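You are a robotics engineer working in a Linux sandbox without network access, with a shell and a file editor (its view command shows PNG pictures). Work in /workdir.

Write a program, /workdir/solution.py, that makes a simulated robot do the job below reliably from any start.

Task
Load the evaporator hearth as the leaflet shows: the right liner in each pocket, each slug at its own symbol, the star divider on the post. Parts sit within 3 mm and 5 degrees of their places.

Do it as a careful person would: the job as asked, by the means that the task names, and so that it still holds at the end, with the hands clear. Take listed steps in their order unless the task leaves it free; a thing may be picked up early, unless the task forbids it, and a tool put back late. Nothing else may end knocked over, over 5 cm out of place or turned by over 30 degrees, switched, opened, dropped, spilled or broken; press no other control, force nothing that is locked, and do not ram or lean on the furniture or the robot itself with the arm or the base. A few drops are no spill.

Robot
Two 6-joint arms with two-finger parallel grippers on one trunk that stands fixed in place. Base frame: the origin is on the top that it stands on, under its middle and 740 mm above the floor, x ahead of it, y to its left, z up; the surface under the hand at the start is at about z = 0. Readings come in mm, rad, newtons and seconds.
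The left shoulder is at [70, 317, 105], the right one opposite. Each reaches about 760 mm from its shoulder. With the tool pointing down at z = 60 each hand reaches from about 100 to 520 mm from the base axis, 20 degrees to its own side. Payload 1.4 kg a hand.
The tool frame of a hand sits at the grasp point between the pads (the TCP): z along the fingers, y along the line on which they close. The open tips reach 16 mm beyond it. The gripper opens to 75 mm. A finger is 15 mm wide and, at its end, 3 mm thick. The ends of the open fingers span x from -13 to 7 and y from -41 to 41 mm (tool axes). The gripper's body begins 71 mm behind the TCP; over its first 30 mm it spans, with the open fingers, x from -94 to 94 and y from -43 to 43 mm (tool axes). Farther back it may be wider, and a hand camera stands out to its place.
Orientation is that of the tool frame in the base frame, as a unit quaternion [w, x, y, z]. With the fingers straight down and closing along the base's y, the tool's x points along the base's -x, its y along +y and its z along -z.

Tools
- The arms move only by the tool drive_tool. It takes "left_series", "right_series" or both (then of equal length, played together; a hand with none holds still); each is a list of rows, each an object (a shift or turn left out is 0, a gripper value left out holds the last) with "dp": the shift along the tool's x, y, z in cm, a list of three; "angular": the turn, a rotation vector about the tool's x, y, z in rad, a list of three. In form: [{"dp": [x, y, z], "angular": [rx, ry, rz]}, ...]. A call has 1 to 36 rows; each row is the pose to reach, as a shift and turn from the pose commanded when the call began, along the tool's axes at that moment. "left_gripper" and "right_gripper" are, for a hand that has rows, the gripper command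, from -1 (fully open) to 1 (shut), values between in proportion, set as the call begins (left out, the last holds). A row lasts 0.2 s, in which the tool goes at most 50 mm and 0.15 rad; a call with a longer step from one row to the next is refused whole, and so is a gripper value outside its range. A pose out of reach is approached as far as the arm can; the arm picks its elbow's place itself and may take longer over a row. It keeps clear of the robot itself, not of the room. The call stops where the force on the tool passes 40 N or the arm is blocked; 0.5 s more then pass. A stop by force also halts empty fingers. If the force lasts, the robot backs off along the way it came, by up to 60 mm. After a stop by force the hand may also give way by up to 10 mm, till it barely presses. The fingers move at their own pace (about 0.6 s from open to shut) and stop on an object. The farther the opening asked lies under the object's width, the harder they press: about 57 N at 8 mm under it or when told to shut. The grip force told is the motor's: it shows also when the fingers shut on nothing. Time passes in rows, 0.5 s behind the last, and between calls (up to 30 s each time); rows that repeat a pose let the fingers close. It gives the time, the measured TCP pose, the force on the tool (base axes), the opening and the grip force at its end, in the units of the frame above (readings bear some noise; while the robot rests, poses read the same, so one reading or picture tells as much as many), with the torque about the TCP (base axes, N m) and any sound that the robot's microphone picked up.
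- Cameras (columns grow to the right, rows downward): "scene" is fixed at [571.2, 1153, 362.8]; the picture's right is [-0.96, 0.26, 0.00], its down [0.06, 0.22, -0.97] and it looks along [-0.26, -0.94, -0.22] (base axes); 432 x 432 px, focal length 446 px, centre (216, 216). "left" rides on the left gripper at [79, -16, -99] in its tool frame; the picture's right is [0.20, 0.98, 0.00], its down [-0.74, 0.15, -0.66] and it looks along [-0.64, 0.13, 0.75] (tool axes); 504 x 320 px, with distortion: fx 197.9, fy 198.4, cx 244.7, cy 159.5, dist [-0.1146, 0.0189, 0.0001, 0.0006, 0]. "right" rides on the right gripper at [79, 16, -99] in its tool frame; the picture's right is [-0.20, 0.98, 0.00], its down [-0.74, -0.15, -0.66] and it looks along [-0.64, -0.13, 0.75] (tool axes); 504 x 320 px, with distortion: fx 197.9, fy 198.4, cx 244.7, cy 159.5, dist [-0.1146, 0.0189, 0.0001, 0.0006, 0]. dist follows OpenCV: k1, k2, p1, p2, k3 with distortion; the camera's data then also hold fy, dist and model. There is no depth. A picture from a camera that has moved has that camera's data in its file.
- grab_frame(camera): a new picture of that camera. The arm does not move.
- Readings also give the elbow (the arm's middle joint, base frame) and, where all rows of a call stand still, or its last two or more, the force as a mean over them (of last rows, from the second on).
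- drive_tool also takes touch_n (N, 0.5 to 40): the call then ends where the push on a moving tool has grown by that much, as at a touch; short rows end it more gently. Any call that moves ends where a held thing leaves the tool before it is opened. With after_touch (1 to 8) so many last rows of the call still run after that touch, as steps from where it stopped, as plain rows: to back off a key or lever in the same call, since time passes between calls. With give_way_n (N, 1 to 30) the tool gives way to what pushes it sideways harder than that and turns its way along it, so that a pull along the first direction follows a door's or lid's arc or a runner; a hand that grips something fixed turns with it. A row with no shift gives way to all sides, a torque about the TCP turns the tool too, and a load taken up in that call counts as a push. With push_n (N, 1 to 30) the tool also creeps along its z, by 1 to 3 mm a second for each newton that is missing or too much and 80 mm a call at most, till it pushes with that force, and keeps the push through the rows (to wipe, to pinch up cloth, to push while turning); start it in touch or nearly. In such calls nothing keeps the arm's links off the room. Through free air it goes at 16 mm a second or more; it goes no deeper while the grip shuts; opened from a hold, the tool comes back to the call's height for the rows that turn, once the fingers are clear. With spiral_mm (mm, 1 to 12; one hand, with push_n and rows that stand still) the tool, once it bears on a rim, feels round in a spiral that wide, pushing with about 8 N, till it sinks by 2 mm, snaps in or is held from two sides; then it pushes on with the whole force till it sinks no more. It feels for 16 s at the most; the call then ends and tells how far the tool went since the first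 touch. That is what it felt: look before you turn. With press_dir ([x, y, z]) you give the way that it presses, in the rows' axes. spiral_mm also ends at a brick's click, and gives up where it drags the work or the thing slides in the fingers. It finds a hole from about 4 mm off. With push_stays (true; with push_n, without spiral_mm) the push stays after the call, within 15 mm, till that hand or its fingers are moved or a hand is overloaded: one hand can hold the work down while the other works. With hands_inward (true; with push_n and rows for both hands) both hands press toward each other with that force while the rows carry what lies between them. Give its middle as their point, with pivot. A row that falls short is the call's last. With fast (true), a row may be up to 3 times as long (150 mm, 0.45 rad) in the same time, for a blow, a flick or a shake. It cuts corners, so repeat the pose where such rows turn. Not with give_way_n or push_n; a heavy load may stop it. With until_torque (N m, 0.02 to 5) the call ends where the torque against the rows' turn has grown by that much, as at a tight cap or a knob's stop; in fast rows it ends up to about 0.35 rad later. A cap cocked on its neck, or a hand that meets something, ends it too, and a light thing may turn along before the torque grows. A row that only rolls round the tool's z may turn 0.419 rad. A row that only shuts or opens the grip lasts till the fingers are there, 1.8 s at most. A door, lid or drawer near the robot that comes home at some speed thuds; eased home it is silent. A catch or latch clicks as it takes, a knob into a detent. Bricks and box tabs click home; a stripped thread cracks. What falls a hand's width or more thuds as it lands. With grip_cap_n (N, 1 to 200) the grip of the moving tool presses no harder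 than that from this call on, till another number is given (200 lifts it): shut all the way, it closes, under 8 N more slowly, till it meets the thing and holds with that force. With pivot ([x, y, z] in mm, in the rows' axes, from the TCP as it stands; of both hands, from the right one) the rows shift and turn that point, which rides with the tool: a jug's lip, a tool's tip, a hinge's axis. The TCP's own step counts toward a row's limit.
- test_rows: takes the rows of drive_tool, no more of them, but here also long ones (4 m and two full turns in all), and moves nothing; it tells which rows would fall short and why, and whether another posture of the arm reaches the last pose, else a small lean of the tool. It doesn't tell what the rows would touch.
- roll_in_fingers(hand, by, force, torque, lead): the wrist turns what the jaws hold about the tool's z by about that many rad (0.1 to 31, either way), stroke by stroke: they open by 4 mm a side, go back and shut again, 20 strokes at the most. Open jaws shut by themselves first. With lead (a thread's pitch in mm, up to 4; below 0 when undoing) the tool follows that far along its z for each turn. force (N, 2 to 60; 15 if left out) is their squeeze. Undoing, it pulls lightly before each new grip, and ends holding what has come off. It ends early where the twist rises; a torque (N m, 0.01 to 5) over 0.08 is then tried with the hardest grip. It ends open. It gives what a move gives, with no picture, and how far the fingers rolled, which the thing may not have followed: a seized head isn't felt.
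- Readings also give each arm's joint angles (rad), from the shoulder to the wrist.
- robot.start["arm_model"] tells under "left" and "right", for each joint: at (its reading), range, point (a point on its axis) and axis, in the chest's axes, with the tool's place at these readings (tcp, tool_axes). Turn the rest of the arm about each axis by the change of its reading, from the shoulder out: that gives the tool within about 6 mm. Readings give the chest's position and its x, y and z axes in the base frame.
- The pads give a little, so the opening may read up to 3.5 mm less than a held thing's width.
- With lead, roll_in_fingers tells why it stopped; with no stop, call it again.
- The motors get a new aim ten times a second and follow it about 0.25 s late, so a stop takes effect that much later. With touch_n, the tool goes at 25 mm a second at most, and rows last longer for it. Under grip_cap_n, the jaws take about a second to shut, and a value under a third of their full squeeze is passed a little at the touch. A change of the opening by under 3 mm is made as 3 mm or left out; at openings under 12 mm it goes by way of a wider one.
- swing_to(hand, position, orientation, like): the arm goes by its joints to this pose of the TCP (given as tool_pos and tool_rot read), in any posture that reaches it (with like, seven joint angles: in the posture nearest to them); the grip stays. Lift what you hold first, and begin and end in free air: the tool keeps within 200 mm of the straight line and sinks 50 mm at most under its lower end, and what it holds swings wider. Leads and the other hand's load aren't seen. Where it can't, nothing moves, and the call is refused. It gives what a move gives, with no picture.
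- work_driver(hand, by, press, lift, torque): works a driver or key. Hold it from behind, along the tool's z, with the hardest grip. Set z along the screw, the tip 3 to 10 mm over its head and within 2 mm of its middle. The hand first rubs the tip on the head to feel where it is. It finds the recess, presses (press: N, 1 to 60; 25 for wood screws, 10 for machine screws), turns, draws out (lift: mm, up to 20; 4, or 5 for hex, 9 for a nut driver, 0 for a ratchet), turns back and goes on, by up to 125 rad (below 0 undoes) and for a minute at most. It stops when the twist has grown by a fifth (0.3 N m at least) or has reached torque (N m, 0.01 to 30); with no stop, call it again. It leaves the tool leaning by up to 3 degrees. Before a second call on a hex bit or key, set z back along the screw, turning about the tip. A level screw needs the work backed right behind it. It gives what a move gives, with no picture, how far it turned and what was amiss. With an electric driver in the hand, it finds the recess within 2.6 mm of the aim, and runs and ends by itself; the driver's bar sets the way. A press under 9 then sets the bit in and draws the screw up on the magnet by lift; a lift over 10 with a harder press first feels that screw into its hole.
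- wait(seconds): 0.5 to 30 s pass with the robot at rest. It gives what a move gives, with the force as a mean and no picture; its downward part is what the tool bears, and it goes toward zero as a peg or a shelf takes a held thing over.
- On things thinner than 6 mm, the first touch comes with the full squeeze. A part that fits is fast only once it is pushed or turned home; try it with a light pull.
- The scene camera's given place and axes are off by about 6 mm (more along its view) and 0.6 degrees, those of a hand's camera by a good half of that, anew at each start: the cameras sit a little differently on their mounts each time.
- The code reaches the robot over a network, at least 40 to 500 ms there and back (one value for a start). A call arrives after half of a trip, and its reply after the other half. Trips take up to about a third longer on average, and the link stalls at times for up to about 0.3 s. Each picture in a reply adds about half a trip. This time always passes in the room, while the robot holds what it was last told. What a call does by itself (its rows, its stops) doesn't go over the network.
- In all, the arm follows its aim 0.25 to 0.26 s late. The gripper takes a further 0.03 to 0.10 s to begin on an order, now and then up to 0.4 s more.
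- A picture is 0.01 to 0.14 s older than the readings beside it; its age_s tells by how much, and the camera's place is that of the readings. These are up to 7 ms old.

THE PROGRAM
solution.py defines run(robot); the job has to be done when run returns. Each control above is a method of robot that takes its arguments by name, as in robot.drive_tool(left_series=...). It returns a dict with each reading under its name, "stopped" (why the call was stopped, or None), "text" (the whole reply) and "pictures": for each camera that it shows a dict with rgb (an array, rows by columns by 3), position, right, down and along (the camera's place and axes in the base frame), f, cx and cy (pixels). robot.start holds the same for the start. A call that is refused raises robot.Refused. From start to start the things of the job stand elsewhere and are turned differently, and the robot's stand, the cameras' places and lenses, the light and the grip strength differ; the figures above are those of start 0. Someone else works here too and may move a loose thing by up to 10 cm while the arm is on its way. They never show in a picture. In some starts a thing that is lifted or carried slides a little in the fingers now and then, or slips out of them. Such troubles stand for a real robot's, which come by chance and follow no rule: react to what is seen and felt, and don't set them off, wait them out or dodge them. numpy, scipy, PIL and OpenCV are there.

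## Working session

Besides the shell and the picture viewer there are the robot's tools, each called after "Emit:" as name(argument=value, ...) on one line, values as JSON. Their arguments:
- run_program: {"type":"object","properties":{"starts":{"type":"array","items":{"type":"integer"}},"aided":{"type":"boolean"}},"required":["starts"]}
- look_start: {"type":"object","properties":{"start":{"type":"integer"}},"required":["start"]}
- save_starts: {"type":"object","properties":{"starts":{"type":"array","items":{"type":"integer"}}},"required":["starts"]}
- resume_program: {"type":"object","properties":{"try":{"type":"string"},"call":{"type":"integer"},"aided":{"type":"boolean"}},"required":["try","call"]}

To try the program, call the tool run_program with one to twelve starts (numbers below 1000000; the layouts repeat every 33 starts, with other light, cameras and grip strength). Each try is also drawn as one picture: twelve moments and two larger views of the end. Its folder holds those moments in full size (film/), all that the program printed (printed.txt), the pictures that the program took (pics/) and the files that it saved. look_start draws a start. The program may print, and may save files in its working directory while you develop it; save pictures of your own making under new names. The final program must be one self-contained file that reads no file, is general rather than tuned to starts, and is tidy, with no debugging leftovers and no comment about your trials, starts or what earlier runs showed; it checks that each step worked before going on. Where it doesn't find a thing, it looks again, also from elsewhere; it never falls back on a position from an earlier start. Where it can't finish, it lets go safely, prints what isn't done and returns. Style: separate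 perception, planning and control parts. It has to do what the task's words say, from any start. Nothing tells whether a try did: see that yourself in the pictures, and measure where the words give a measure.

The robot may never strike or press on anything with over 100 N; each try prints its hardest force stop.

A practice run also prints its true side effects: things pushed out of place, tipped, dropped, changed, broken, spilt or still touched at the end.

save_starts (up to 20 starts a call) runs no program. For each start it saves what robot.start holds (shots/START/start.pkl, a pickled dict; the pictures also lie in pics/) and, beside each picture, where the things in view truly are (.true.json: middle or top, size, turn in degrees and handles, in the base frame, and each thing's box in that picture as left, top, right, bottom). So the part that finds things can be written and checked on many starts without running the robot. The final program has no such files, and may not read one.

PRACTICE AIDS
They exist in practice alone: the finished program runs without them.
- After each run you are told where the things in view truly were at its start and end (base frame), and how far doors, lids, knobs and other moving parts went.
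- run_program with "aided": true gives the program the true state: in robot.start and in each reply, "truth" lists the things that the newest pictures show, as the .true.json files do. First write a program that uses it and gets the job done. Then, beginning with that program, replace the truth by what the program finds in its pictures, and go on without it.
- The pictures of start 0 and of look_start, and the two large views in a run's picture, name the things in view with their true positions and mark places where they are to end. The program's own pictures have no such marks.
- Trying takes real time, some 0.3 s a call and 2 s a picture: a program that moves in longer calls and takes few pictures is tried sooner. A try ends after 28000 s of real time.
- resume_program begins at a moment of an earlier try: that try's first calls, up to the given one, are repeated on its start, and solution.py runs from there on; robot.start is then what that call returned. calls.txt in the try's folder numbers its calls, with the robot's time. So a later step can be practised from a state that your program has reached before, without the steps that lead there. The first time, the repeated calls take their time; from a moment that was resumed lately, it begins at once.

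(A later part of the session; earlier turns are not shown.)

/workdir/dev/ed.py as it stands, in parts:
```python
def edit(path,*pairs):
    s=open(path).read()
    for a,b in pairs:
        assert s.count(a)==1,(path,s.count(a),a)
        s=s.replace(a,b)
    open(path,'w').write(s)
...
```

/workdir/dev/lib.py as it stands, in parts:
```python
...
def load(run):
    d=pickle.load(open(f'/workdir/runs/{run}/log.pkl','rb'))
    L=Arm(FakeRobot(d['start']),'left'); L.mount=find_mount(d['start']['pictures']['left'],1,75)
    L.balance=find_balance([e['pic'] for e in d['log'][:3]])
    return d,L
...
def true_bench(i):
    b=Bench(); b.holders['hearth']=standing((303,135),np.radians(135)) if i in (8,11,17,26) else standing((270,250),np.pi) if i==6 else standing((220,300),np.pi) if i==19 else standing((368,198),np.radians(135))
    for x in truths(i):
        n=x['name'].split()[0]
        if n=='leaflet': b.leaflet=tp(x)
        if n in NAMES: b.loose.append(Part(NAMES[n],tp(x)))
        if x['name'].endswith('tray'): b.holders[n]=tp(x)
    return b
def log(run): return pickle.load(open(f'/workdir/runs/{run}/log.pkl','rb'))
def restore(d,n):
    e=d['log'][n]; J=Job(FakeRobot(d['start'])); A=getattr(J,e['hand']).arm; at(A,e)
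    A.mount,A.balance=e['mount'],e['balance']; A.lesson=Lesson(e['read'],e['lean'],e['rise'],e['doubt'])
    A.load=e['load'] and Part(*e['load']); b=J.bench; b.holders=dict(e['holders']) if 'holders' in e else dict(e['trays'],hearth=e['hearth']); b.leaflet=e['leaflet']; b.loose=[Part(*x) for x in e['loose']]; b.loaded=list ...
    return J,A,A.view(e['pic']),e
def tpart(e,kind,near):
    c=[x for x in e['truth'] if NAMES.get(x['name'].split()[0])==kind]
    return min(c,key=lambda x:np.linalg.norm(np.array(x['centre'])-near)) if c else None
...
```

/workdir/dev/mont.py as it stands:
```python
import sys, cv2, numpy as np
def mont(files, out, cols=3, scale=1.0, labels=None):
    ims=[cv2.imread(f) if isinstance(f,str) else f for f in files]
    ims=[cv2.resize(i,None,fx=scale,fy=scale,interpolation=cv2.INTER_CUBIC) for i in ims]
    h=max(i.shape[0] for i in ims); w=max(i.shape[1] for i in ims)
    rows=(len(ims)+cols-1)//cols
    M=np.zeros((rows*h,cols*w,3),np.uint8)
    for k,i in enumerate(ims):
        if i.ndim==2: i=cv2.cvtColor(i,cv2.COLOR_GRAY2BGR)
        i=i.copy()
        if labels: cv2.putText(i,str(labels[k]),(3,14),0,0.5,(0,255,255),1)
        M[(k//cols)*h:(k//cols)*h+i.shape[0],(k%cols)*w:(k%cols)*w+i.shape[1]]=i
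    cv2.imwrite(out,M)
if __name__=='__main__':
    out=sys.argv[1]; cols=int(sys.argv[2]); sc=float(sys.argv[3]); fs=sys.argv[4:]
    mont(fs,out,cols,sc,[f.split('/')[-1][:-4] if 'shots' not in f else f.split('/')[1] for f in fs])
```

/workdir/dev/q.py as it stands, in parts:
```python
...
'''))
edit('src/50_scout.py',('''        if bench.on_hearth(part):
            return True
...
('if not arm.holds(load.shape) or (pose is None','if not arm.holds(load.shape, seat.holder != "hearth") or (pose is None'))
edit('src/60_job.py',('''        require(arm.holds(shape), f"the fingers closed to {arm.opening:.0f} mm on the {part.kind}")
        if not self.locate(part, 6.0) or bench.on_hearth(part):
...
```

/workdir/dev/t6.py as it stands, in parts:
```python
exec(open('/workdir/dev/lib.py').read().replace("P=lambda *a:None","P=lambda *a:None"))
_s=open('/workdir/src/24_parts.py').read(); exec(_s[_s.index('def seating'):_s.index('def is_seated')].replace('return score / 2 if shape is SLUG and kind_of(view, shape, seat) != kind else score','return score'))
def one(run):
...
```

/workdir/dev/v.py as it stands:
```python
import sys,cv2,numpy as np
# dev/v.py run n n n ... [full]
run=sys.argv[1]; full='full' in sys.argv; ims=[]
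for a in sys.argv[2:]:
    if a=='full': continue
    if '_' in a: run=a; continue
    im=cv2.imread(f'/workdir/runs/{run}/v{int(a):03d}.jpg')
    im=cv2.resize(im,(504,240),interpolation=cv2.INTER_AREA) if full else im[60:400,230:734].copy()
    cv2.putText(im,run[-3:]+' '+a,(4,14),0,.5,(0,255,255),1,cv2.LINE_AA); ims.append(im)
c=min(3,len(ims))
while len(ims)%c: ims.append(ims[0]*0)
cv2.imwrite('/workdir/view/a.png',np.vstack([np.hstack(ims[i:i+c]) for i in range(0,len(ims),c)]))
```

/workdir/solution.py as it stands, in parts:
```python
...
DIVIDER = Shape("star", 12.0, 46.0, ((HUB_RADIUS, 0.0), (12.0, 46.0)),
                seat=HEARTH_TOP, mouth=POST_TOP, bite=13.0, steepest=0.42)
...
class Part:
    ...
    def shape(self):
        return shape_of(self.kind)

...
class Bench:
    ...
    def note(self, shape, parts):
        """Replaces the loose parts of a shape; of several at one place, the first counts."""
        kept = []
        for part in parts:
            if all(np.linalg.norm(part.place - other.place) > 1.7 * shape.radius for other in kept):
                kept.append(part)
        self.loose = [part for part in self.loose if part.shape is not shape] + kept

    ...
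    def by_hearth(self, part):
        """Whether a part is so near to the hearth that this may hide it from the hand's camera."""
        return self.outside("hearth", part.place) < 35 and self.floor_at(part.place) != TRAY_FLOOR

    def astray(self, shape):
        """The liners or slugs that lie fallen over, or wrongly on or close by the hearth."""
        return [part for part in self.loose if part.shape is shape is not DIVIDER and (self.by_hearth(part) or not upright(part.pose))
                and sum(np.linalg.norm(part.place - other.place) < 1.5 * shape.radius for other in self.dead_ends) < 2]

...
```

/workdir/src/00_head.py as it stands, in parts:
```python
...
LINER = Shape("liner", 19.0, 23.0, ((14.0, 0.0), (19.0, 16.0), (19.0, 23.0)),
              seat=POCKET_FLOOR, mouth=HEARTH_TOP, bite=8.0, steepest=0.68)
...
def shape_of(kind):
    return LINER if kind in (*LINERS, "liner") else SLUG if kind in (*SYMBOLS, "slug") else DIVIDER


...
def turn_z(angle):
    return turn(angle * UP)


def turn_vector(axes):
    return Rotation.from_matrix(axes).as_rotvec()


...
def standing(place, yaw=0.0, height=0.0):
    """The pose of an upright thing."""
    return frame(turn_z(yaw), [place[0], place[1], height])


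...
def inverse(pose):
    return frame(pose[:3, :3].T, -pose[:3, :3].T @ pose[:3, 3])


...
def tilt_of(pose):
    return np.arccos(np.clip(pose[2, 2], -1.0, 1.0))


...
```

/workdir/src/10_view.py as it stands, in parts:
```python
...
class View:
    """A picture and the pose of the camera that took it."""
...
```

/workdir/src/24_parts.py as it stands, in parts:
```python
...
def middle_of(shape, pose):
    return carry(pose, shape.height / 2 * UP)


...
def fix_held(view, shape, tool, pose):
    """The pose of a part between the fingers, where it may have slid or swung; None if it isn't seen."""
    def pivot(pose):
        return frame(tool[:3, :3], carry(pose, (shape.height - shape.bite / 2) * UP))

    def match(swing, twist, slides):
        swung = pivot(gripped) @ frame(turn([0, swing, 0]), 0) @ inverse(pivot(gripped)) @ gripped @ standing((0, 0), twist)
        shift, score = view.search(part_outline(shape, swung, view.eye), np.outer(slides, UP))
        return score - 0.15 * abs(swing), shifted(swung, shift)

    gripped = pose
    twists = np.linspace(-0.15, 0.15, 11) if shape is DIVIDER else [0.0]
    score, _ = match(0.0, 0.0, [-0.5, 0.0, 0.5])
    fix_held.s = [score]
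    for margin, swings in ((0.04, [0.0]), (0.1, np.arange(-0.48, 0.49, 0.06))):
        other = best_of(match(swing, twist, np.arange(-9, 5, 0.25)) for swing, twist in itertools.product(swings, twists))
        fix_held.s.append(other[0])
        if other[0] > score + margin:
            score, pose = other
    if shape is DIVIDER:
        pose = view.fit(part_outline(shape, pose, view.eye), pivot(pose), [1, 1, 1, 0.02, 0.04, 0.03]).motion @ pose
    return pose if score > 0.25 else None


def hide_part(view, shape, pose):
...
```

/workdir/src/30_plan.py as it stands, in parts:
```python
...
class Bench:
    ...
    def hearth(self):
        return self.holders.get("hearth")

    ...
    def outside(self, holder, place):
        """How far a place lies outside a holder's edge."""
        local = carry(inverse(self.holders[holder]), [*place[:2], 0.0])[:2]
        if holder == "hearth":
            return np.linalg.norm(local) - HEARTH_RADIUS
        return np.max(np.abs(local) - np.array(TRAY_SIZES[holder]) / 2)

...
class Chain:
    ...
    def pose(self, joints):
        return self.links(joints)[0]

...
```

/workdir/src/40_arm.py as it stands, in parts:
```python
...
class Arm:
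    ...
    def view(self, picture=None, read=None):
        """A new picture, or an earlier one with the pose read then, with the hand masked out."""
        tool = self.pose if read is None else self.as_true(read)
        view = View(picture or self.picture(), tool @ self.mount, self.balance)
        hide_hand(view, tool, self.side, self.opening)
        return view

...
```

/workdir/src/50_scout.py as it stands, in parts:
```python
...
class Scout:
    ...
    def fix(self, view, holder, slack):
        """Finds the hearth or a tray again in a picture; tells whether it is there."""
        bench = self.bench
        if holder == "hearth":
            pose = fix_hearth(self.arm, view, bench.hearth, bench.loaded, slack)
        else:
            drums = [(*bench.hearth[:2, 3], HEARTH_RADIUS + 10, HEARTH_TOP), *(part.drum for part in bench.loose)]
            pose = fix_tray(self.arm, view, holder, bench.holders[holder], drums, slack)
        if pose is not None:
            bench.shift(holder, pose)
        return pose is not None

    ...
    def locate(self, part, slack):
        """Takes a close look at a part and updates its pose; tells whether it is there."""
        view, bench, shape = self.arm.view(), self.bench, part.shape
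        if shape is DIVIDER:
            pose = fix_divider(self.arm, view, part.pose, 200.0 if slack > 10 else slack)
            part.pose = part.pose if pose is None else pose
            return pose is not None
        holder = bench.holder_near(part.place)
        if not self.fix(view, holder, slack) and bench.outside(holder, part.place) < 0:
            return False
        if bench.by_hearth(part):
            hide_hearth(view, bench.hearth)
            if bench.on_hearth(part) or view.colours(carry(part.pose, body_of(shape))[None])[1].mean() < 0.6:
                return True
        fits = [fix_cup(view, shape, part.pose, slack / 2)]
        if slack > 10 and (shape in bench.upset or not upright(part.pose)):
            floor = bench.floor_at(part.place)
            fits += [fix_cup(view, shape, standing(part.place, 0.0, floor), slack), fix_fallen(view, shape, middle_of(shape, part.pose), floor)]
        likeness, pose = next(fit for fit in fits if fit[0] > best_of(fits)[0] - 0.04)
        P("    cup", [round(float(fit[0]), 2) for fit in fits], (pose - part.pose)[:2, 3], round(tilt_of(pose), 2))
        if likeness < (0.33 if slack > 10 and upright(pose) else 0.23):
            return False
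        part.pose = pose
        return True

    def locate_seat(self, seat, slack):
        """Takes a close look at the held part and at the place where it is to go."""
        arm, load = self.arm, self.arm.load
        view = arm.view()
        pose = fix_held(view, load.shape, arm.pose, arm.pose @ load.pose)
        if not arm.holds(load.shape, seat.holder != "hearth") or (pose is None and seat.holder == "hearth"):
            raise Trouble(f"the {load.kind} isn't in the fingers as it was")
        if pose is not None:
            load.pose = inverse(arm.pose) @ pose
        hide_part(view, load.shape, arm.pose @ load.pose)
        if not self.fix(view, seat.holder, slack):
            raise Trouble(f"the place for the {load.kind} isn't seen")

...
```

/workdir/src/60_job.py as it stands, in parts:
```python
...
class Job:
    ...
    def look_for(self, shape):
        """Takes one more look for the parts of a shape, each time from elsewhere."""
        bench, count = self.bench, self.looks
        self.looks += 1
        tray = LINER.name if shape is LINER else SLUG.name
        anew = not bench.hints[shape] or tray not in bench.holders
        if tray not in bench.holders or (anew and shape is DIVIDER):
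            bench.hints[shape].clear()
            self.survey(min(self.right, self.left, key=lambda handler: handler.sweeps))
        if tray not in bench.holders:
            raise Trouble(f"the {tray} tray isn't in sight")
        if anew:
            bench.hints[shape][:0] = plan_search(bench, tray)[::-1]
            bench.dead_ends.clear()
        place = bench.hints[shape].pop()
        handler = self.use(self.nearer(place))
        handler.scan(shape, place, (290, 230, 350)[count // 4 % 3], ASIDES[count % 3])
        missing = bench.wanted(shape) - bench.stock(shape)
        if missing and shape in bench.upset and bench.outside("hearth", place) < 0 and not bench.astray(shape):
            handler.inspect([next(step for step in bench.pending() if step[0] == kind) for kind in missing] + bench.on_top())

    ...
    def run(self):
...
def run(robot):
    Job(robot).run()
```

View /workdir/view/b.png

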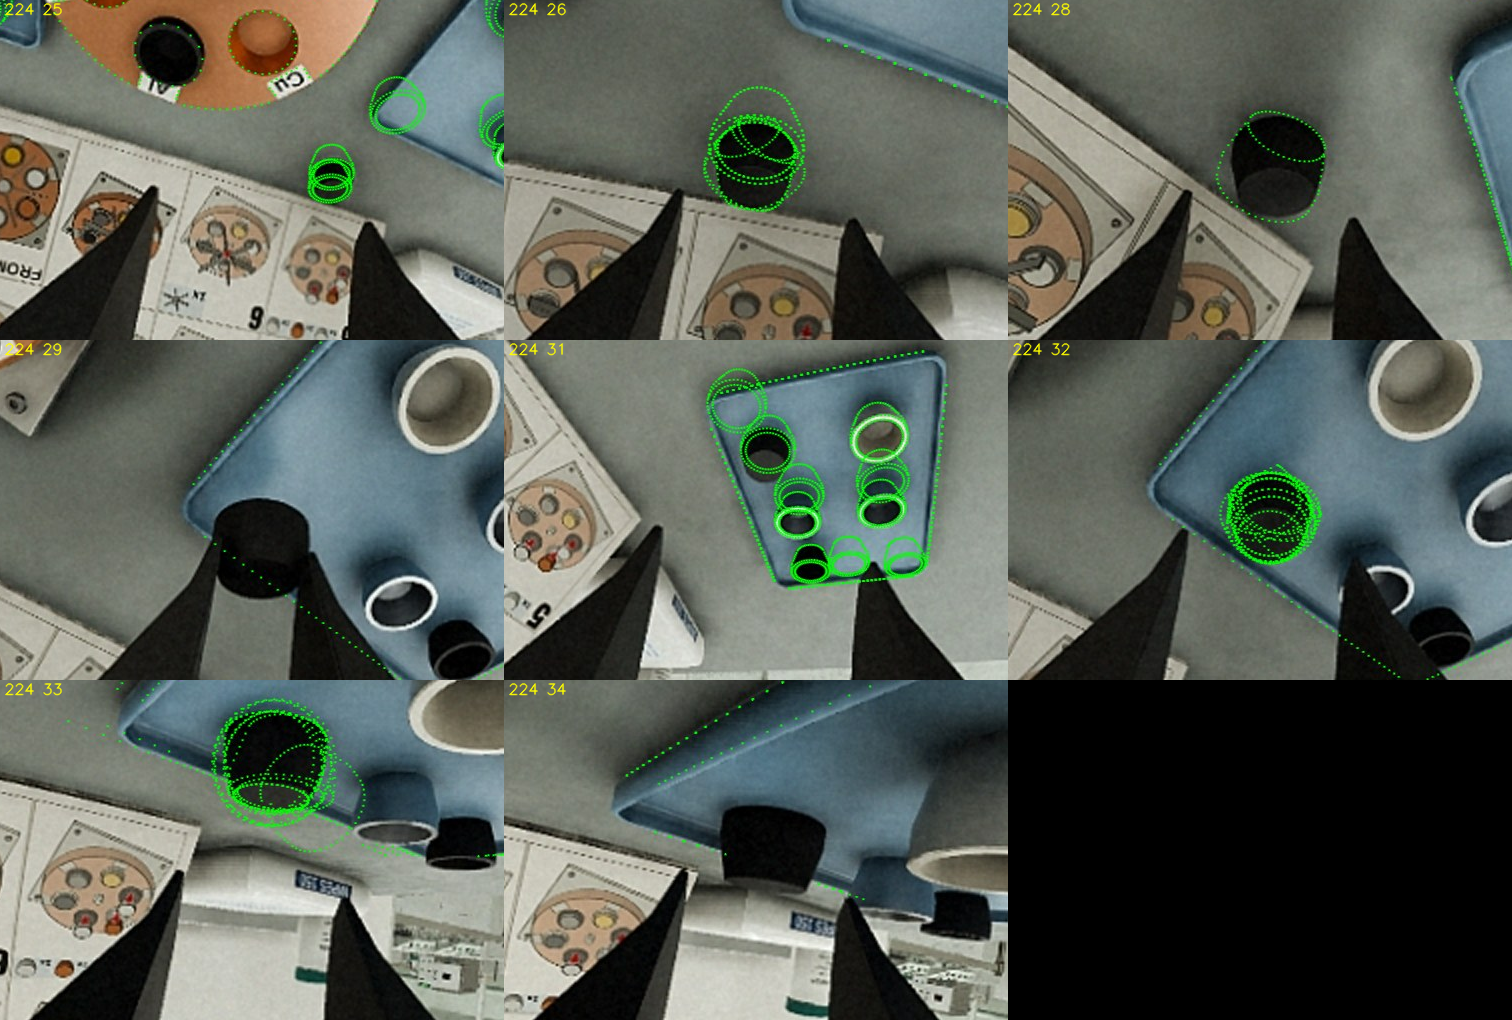

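View /workdir/view/a.png

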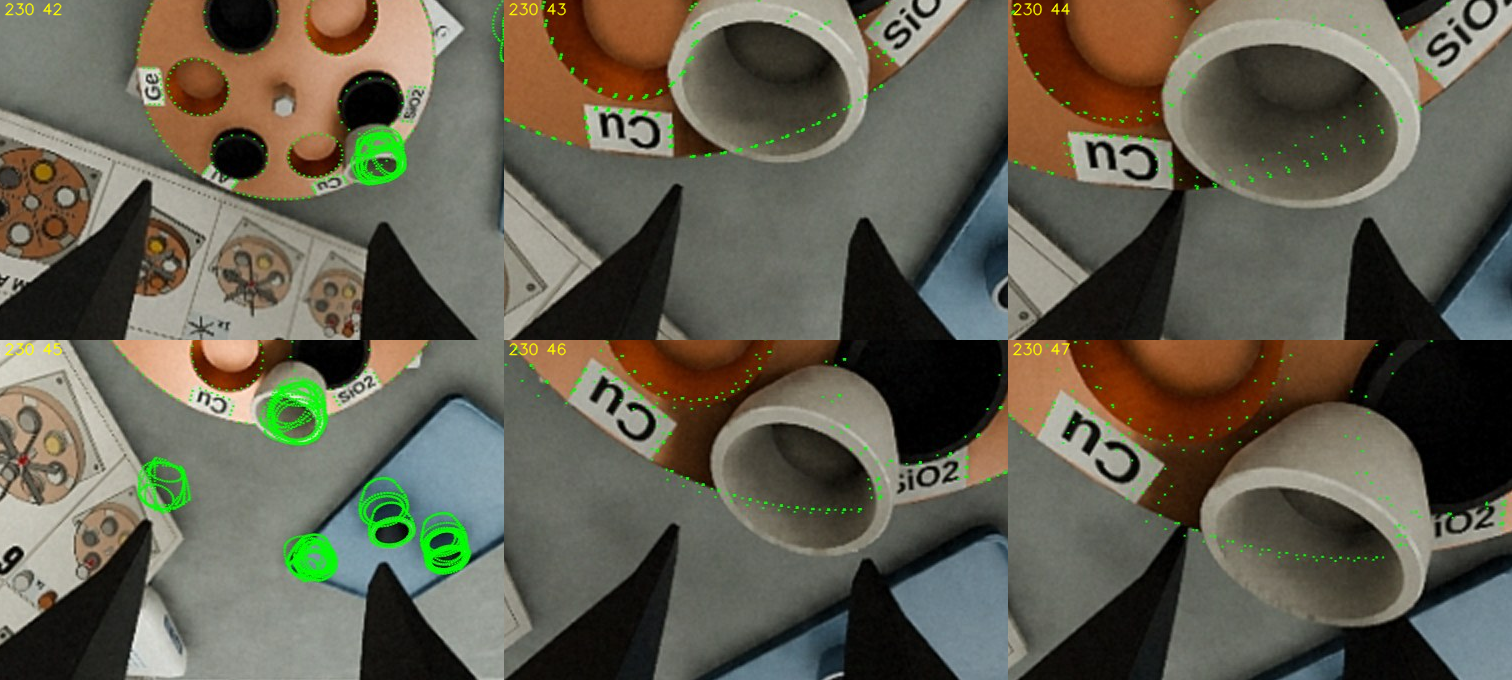

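```bash
cd /workdir; python3 - <<'E'
exec(open('/workdir/dev/lib.py').read())
d=log('027_start225')
for n in (18,19,20,21,22):
    J,A,v,e=restore(d,n); x=tpart(e,'graphite',A.pose[:3,3])
    print(n,x['centre'],x.get('tilt'),A.load and (middle_of(LINER,A.pose@A.load.pose)-np.r_[J.bench.hearth[:2,3]-(368,198),0],np.degrees(tilt_of(A.pose@A.load.pose))))
E
python3 dev/v.py 027_start225 18 19 20 21 22 23; cat src/22_around.py
```

```text
18 [631.0, 432.0, 16.0] 0 None
19 [320.0, 193.0, 90.0] 1 (array([315.12, 190.55,  93.8 ]), np.float64(0.6352664847571385))
20 [319.0, 185.0, 75.0] 10 (array([315.66, 186.67,  76.02]), np.float64(0.3347030841139126))
21 [319.0, 183.0, 70.0] 10 (array([316.38, 185.64,  70.76]), np.float64(0.17277174113248908))
22 [517.0, 330.0, 53.0] 10 (array([513.4 , 336.07,  54.84]), np.float64(0.6812666170595644))
# ======================================================================================
# Perception: the trays and the leaflet's stand
# ======================================================================================


def tray_outline(name, eye=None):
    """A tray's silhouette in its own frame: its rim, or its foot where the wall shows to the eye."""
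    corners = np.c_[np.array([[1, 1], [-1, 1], [-1, -1], [1, -1], [1, 1]]) * TRAY_SIZES[name] / 2, [TRAY_RIM] * 5]
    outline = np.vstack([stroke(start, end, 36, BLUISH)[2:-2] for start, end in zip(corners, corners[1:])])
    if eye is not None:
        outline[facing(outline, eye) > 0, 2] = 0.0
    return outline


def spot_tray(view, name, middle, reach, others=()):
    """The score and the rough pose of the best blue rectangle of a tray's size, away from the other trays."""
    chart = Chart(view, middle, TRAY_RIM, reach, 4.0)
    blue = np.clip(-warmth(chart.colours) / 0.04 - 1, 0, 1)
    bonus = np.minimum(2 * chart.cover(blue, disc(64, 4.0)), 1) - chart.cover(blue, ring(160, 0)) - 1
    for other in others:
        bonus -= np.linalg.norm(chart.places - other[:3, 3], axis=2) < 140
    return chart.best(tray_outline(name), np.arange(45) * np.pi / 45, bonus)


def fix_tray(arm, view, name, tray, drums, slack):
    outline = unhidden(moved(tray, tray_outline(name, carry(inverse(tray), view.eye))), view.eye, drums)
    return level(arm, view, tray, moved(inverse(tray), outline), slack)


def leaflet_pattern():
    """Points on and before the leaflet in its frame, with how warm and how bright each of them is."""
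    panels = [(x, y, 1.0 if (x, y) in ((-153, 208), (51, 78), (153, 78)) else 0.4)
              for x in (-153, -51, 51, 153) for y in (78, 208)]
    marks = [(x + dx, y + dy, depth, 1 - 0.5 * depth) for x, y, depth in panels
             for dx, dy in 22 * direction(np.arange(6) * SIXTH)]
    marks += [(x, y, 0, 1) for x in (-202, -102, 0, 102, 205) for y in (45, 80, 115, 175, 210)]
    marks += [(x, y, 0, 1) for x in np.linspace(-200, 200, 13) for y in (8, 148)]
    x, y, warm, bright = np.array(marks).T
    sheet = np.c_[x, y * np.sin(LEAFLET_LEAN) - LEAFLET_DEPTH / 2, y * np.cos(LEAFLET_LEAN), warm, bright]
    bench = [(x, -LEAFLET_DEPTH / 2 - 12, 0, 0, 0.5) for x in np.linspace(-200, 200, 13)]
    bench += [(x, -LEAFLET_DEPTH / 2 + y, 0, 0, 0.5) for x in (-225, 225) for y in (0, 20, 40)]
    return np.vstack([sheet, bench])


def find_leaflet(views, hearth):
    """The pose of the leaflet's stand, which faces the hearth; None if it isn't seen."""
    pattern = leaflet_pattern()
    images = []
    for view in views:
        hide_hearth(view, hearth)
        smooth = cv2.GaussianBlur(view.rgb, (0, 0), 2.5)
        images.append(np.dstack([warmth(smooth), smooth.mean(2), view.free]).astype(np.float32))

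    def likeness(stands):
        cos, sin = direction(stands[:, 2]).T[:, :, None]
        x, y, z = pattern[:, :3].T
        points = np.stack([stands[:, :1] + cos * x - sin * y, stands[:, 1:2] + sin * x + cos * y, z + 0 * cos], -1)
        total = np.zeros(len(stands))
        for view, image in zip(views, images):
            found = view.sample(image, view.pixels(points), cv2.INTER_NEAREST)
            seen = found[..., 2:]
            a, b = (seen * (v - (v * seen).sum(1, keepdims=True) / (seen.sum(1, keepdims=True) + 1e-6))
                    for v in (found[..., :2], pattern[None, :, 3:]))
            agreement = (a * b).sum(1) / np.sqrt(((a * a).sum(1) + 0.03) * ((b * b).sum(1) + 0.5))
            total += agreement.mean(1) * seen.mean((1, 2))
        return total

    stands = np.array([[*(hearth[:2, 3] + distance * direction(bearing)), bearing - np.pi / 2 + skew]
                       for bearing in np.arange(0, 2 * np.pi, 0.07) for distance in range(180, 420, 20)
                       for skew in np.arange(-0.6, 0.61, 0.12)])
    nudges = np.array(list(itertools.product(np.linspace(-1, 1, 7), repeat=3))) * [20, 20, 0.1]
    for kept, scale in ((5, 1.0), (1, 0.4)):
        stands = (stands[np.argsort(-likeness(stands))[:kept], None] + scale * nudges).reshape(-1, 3)
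    scores = likeness(stands)
    find_leaflet.score = scores.max()
    return standing(stands[scores.argmax()], stands[scores.argmax(), 2]) if scores.max() > 0.6 else None


def hide_leaflet(view, leaflet):
    if leaflet is not None:
        section = [(-LEAFLET_DEPTH / 2 - 15, 0), (LEAFLET_DEPTH / 2, 0), (25, LEAFLET_HEIGHT + 20)]
        view.hide(carry(leaflet, [(side * (LEAFLET_WIDTH / 2 + 10), y, z) for side in np.linspace(-1, 1, 9) for y, z in section]))
```

View /workdir/view/a.png

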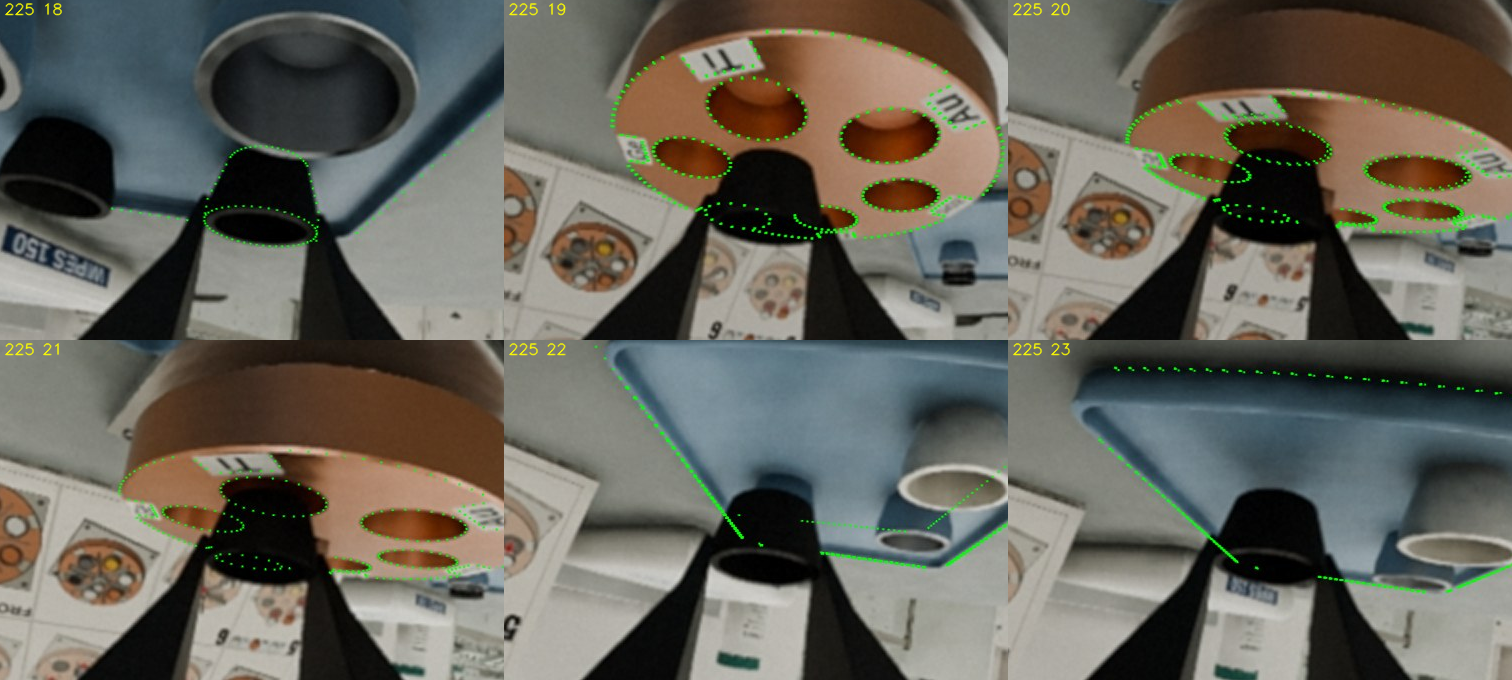

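```bash
cd /workdir; cat > dev/t9.py <<'E'
exec(open('/workdir/dev/lib.py').read())
def one(run):
    d=log(run); L=d['log']; out=[]
    i=int(run.split('start')[1])%33; H=standing((297.3,127.3),np.radians(135)) if i in (8,11,17,26) else true_bench(i).hearth
    for n,e in enumerate(L):
        if not e['truth'] or 'holders' not in e or not e['load'] or not e['tag'].endswith('locate_seat') or L[n-1]['load'] or e['load'][0]=='divider': continue
        J,A,v,_=restore(d,n); b=J.bench; sh=A.load.shape
        if b.outside('hearth',A.pose[:2,3])>0: continue
        w=A.view(e['pic']); hide_part(w,sh,A.pose@A.load.pose)
        if not J.left.fix(w,'hearth',20.): continue
        tool=H@inverse(b.hearth)@A.pose; v.pose=tool@A.mount
        x=tpart(e,A.load.kind,tool[:3,3])
        if x is None or np.linalg.norm(x['centre']-tool[:3,3])>45: continue
        out.append(dict(run=run,n=n,pic=e['pic'],bal=A.balance,cam=v.pose,free=v.free,tool=tool,kind=A.load.kind,pose=tool@A.load.pose,centre=np.array(x['centre']),tilt=x.get('tilt',0)))
    return out
import multiprocessing as mp
cv2.setNumThreads(1)
with mp.Pool(2) as p: R=sum(p.map(one,[x.split('/')[-2] for x in sorted(glob.glob('/workdir/runs/0[1-9]*/log.pkl'))[-60:]],1),[])
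pickle.dump(R,open('/workdir/dev/t9.pkl','wb')); print(len(R))
E
cat > dev/t10.py <<'E'
exec(open('/workdir/dev/lib.py').read())
R=pickle.load(open('/workdir/dev/t9.pkl','rb'))
def one(k):
    r=R[k]; v=View(r['pic'],r['cam'],r['bal']); v.free=r['free']; sh=shape_of(r['kind'])
    p=fix_held(v,sh,r['tool'],r['pose']); Y=turn_z(-np.arctan2(-r['tool'][0,1],r['tool'][1,1]))
    if p is None: p=r['pose']; print('none',r['run'],r['n'])
    return k,Y@(middle_of(sh,r['pose'])-r['centre']),Y@(middle_of(sh,p)-r['centre']),np.degrees(np.linalg.norm(turn_vector(p[:3,:3]@r['pose'][:3,:3].T))),np.degrees(tilt_of(r['pose'])),np.degrees(tilt_of(p)),np.array(fix_held.s),180-np.degrees(tilt_of(r['tool']))
import multiprocessing as mp
cv2.setNumThreads(1)
with mp.Pool(2) as p: O=p.map(one,range(len(R)),8)
for lo,hi in ((0,15),(15,28),(28,60)):
  for j in (1,2): a=np.array([o[j] for o in O if lo<=o[7]<hi]); print(lo,len(a),a.mean(0),a.std(0),np.abs(a).max(0))
for k,e0,e1,sw,t0,t1,s,ht in O:
    r=R[k]
    if sw>1 or abs(t0-r['tilt'])>3 or np.abs(e1[:2]).max()>2.5 or abs(e1[2])>3: print(r['run'][9:],r['n'],r['kind'][:4],f'hand{ht:.0f}',e0.round(1),e1.round(1),f'sw{sw:.0f} t{t0:.0f}>{t1:.0f} true{r["tilt"]}',s)
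E
export OMP_NUM_THREADS=1; python3 dev/t9.py && python3 dev/t10.py
```

```text
342
0 290 [-0.55 -0.2   0.88] [0.79 0.47 0.96] [2.78 1.36 6.15]
0 290 [-0.55 -0.2   0.83] [0.79 0.47 0.79] [2.78 1.36 4.21]
15 38 [-0.27  0.34  0.28] [1.21 0.52 0.82] [2.58 1.64 2.18]
15 38 [-0.27  0.34  0.24] [1.21 0.52 0.86] [2.58 1.64 2.18]
28 14 [ 0.55  0.33 -0.06] [1.98 0.46 1.62] [4.38 0.93 3.12]
28 14 [ 0.45  0.33 -0.04] [2.06 0.46 1.27] [4.38 0.93 2.31]
60 13 grap hand34 [ 3.6 -0.2 -1.6] [ 3.6 -0.2 -1.6] sw0 t1>1 true0 [0.63 0.64 0.64]
60 20 grap hand35 [-2.5  0.2  0.9] [-2.5  0.2  0.9] sw0 t1>1 true1 [0.62 0.62 0.64]
139 25 grap hand6 [ 0.9 -0.6 -4.2] [ 0.9 -0.6 -4.2] sw0 t1>1 true22 [0.36 0.38 0.39]
145 12 grap hand20 [ 2.6  0.4 -1.8] [ 2.6  0.4 -1.8] sw0 t0>0 true1 [0.54 0.55 0.55]
146 26 grap hand28 [ 2.7 -0.  -2.3] [ 2.7 -0.  -2.3] sw0 t0>0 true0 [0.61 0.62 0.63]
224 65 grap hand39 [ 1.6 -0.1 -0. ] [ 1.6 -0.1 -0. ] sw0 t2>2 true7 [0.71 0.74 0.74]
228 12 grap hand37 [ 4.4  0.8 -3.1] [ 4.4  0.8 -1.9] sw0 t1>1 true2 [0.52 0.62 0.71]
225 12 grap hand11 [ 2.5  1.3 -4.1] [ 2.5  1.3 -4.1] sw0 t0>0 true21 [0.29 0.33 0.35]
225 19 grap hand34 [-0.6 -0.2 -0.4] [-1.9 -0.2  1. ] sw10 t1>11 true1 [0.62 0.62 0.74]
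227 58 moly hand5 [-1.3  0.4  3.1] [-1.3  0.4  3.1] sw0 t0>0 true0 [0.57 0.58 0.58]
228 61 Au hand5 [-2.8  0.1  2.5] [-2.8  0.1  2.5] sw0 t0>0 true0 [0.69 0.69 0.71]
```

```bash
cd /workdir; python3 - <<'E'
import sys; sys.path.insert(0,'dev')
from ed import *
edit('src/24_parts.py',("(0.1, np.arange(-0.48, 0.49, 0.06))","(0.1 if shape is DIVIDER else 0.22, np.arange(-0.48, 0.49, 0.06))"))
edit('src/50_scout.py',("if not self.fix(view, holder, slack) and bench.outside(holder, part.place) < 0:","if not self.fix(view, holder, slack) and slack > 10 and bench.outside(holder, part.place) < 0:"),
("        if not self.fix(view, seat.holder, slack):\n","        if not self.fix(view, seat.holder, slack) and (slack > 10 or seat.holder == \"hearth\"):\n"),
("""        if pose is not None:
            bench.loose.append(Part(shape.name, bench.hearth @ pose))""","""        if pose is not None:
            elsewhere = [part for part in bench.loose if part.shape is shape and not bench.by_hearth(part)]
            bench.note(shape, [Part(shape.name, bench.hearth @ pose), *elsewhere])"""))
edit('src/60_job.py',("""        if missing and shape in bench.upset and bench.outside("hearth", place) < 0 and not bench.astray(shape):
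""","""        astray = bench.astray(shape)
        if missing and shape in bench.upset and (bench.by_hearth(astray[0]) if astray else bench.outside("hearth", place) < 0):
"""))
E
cat src/*.py dev/e7.py dev/trace.py > solution.py
```

```text
(no output)
```

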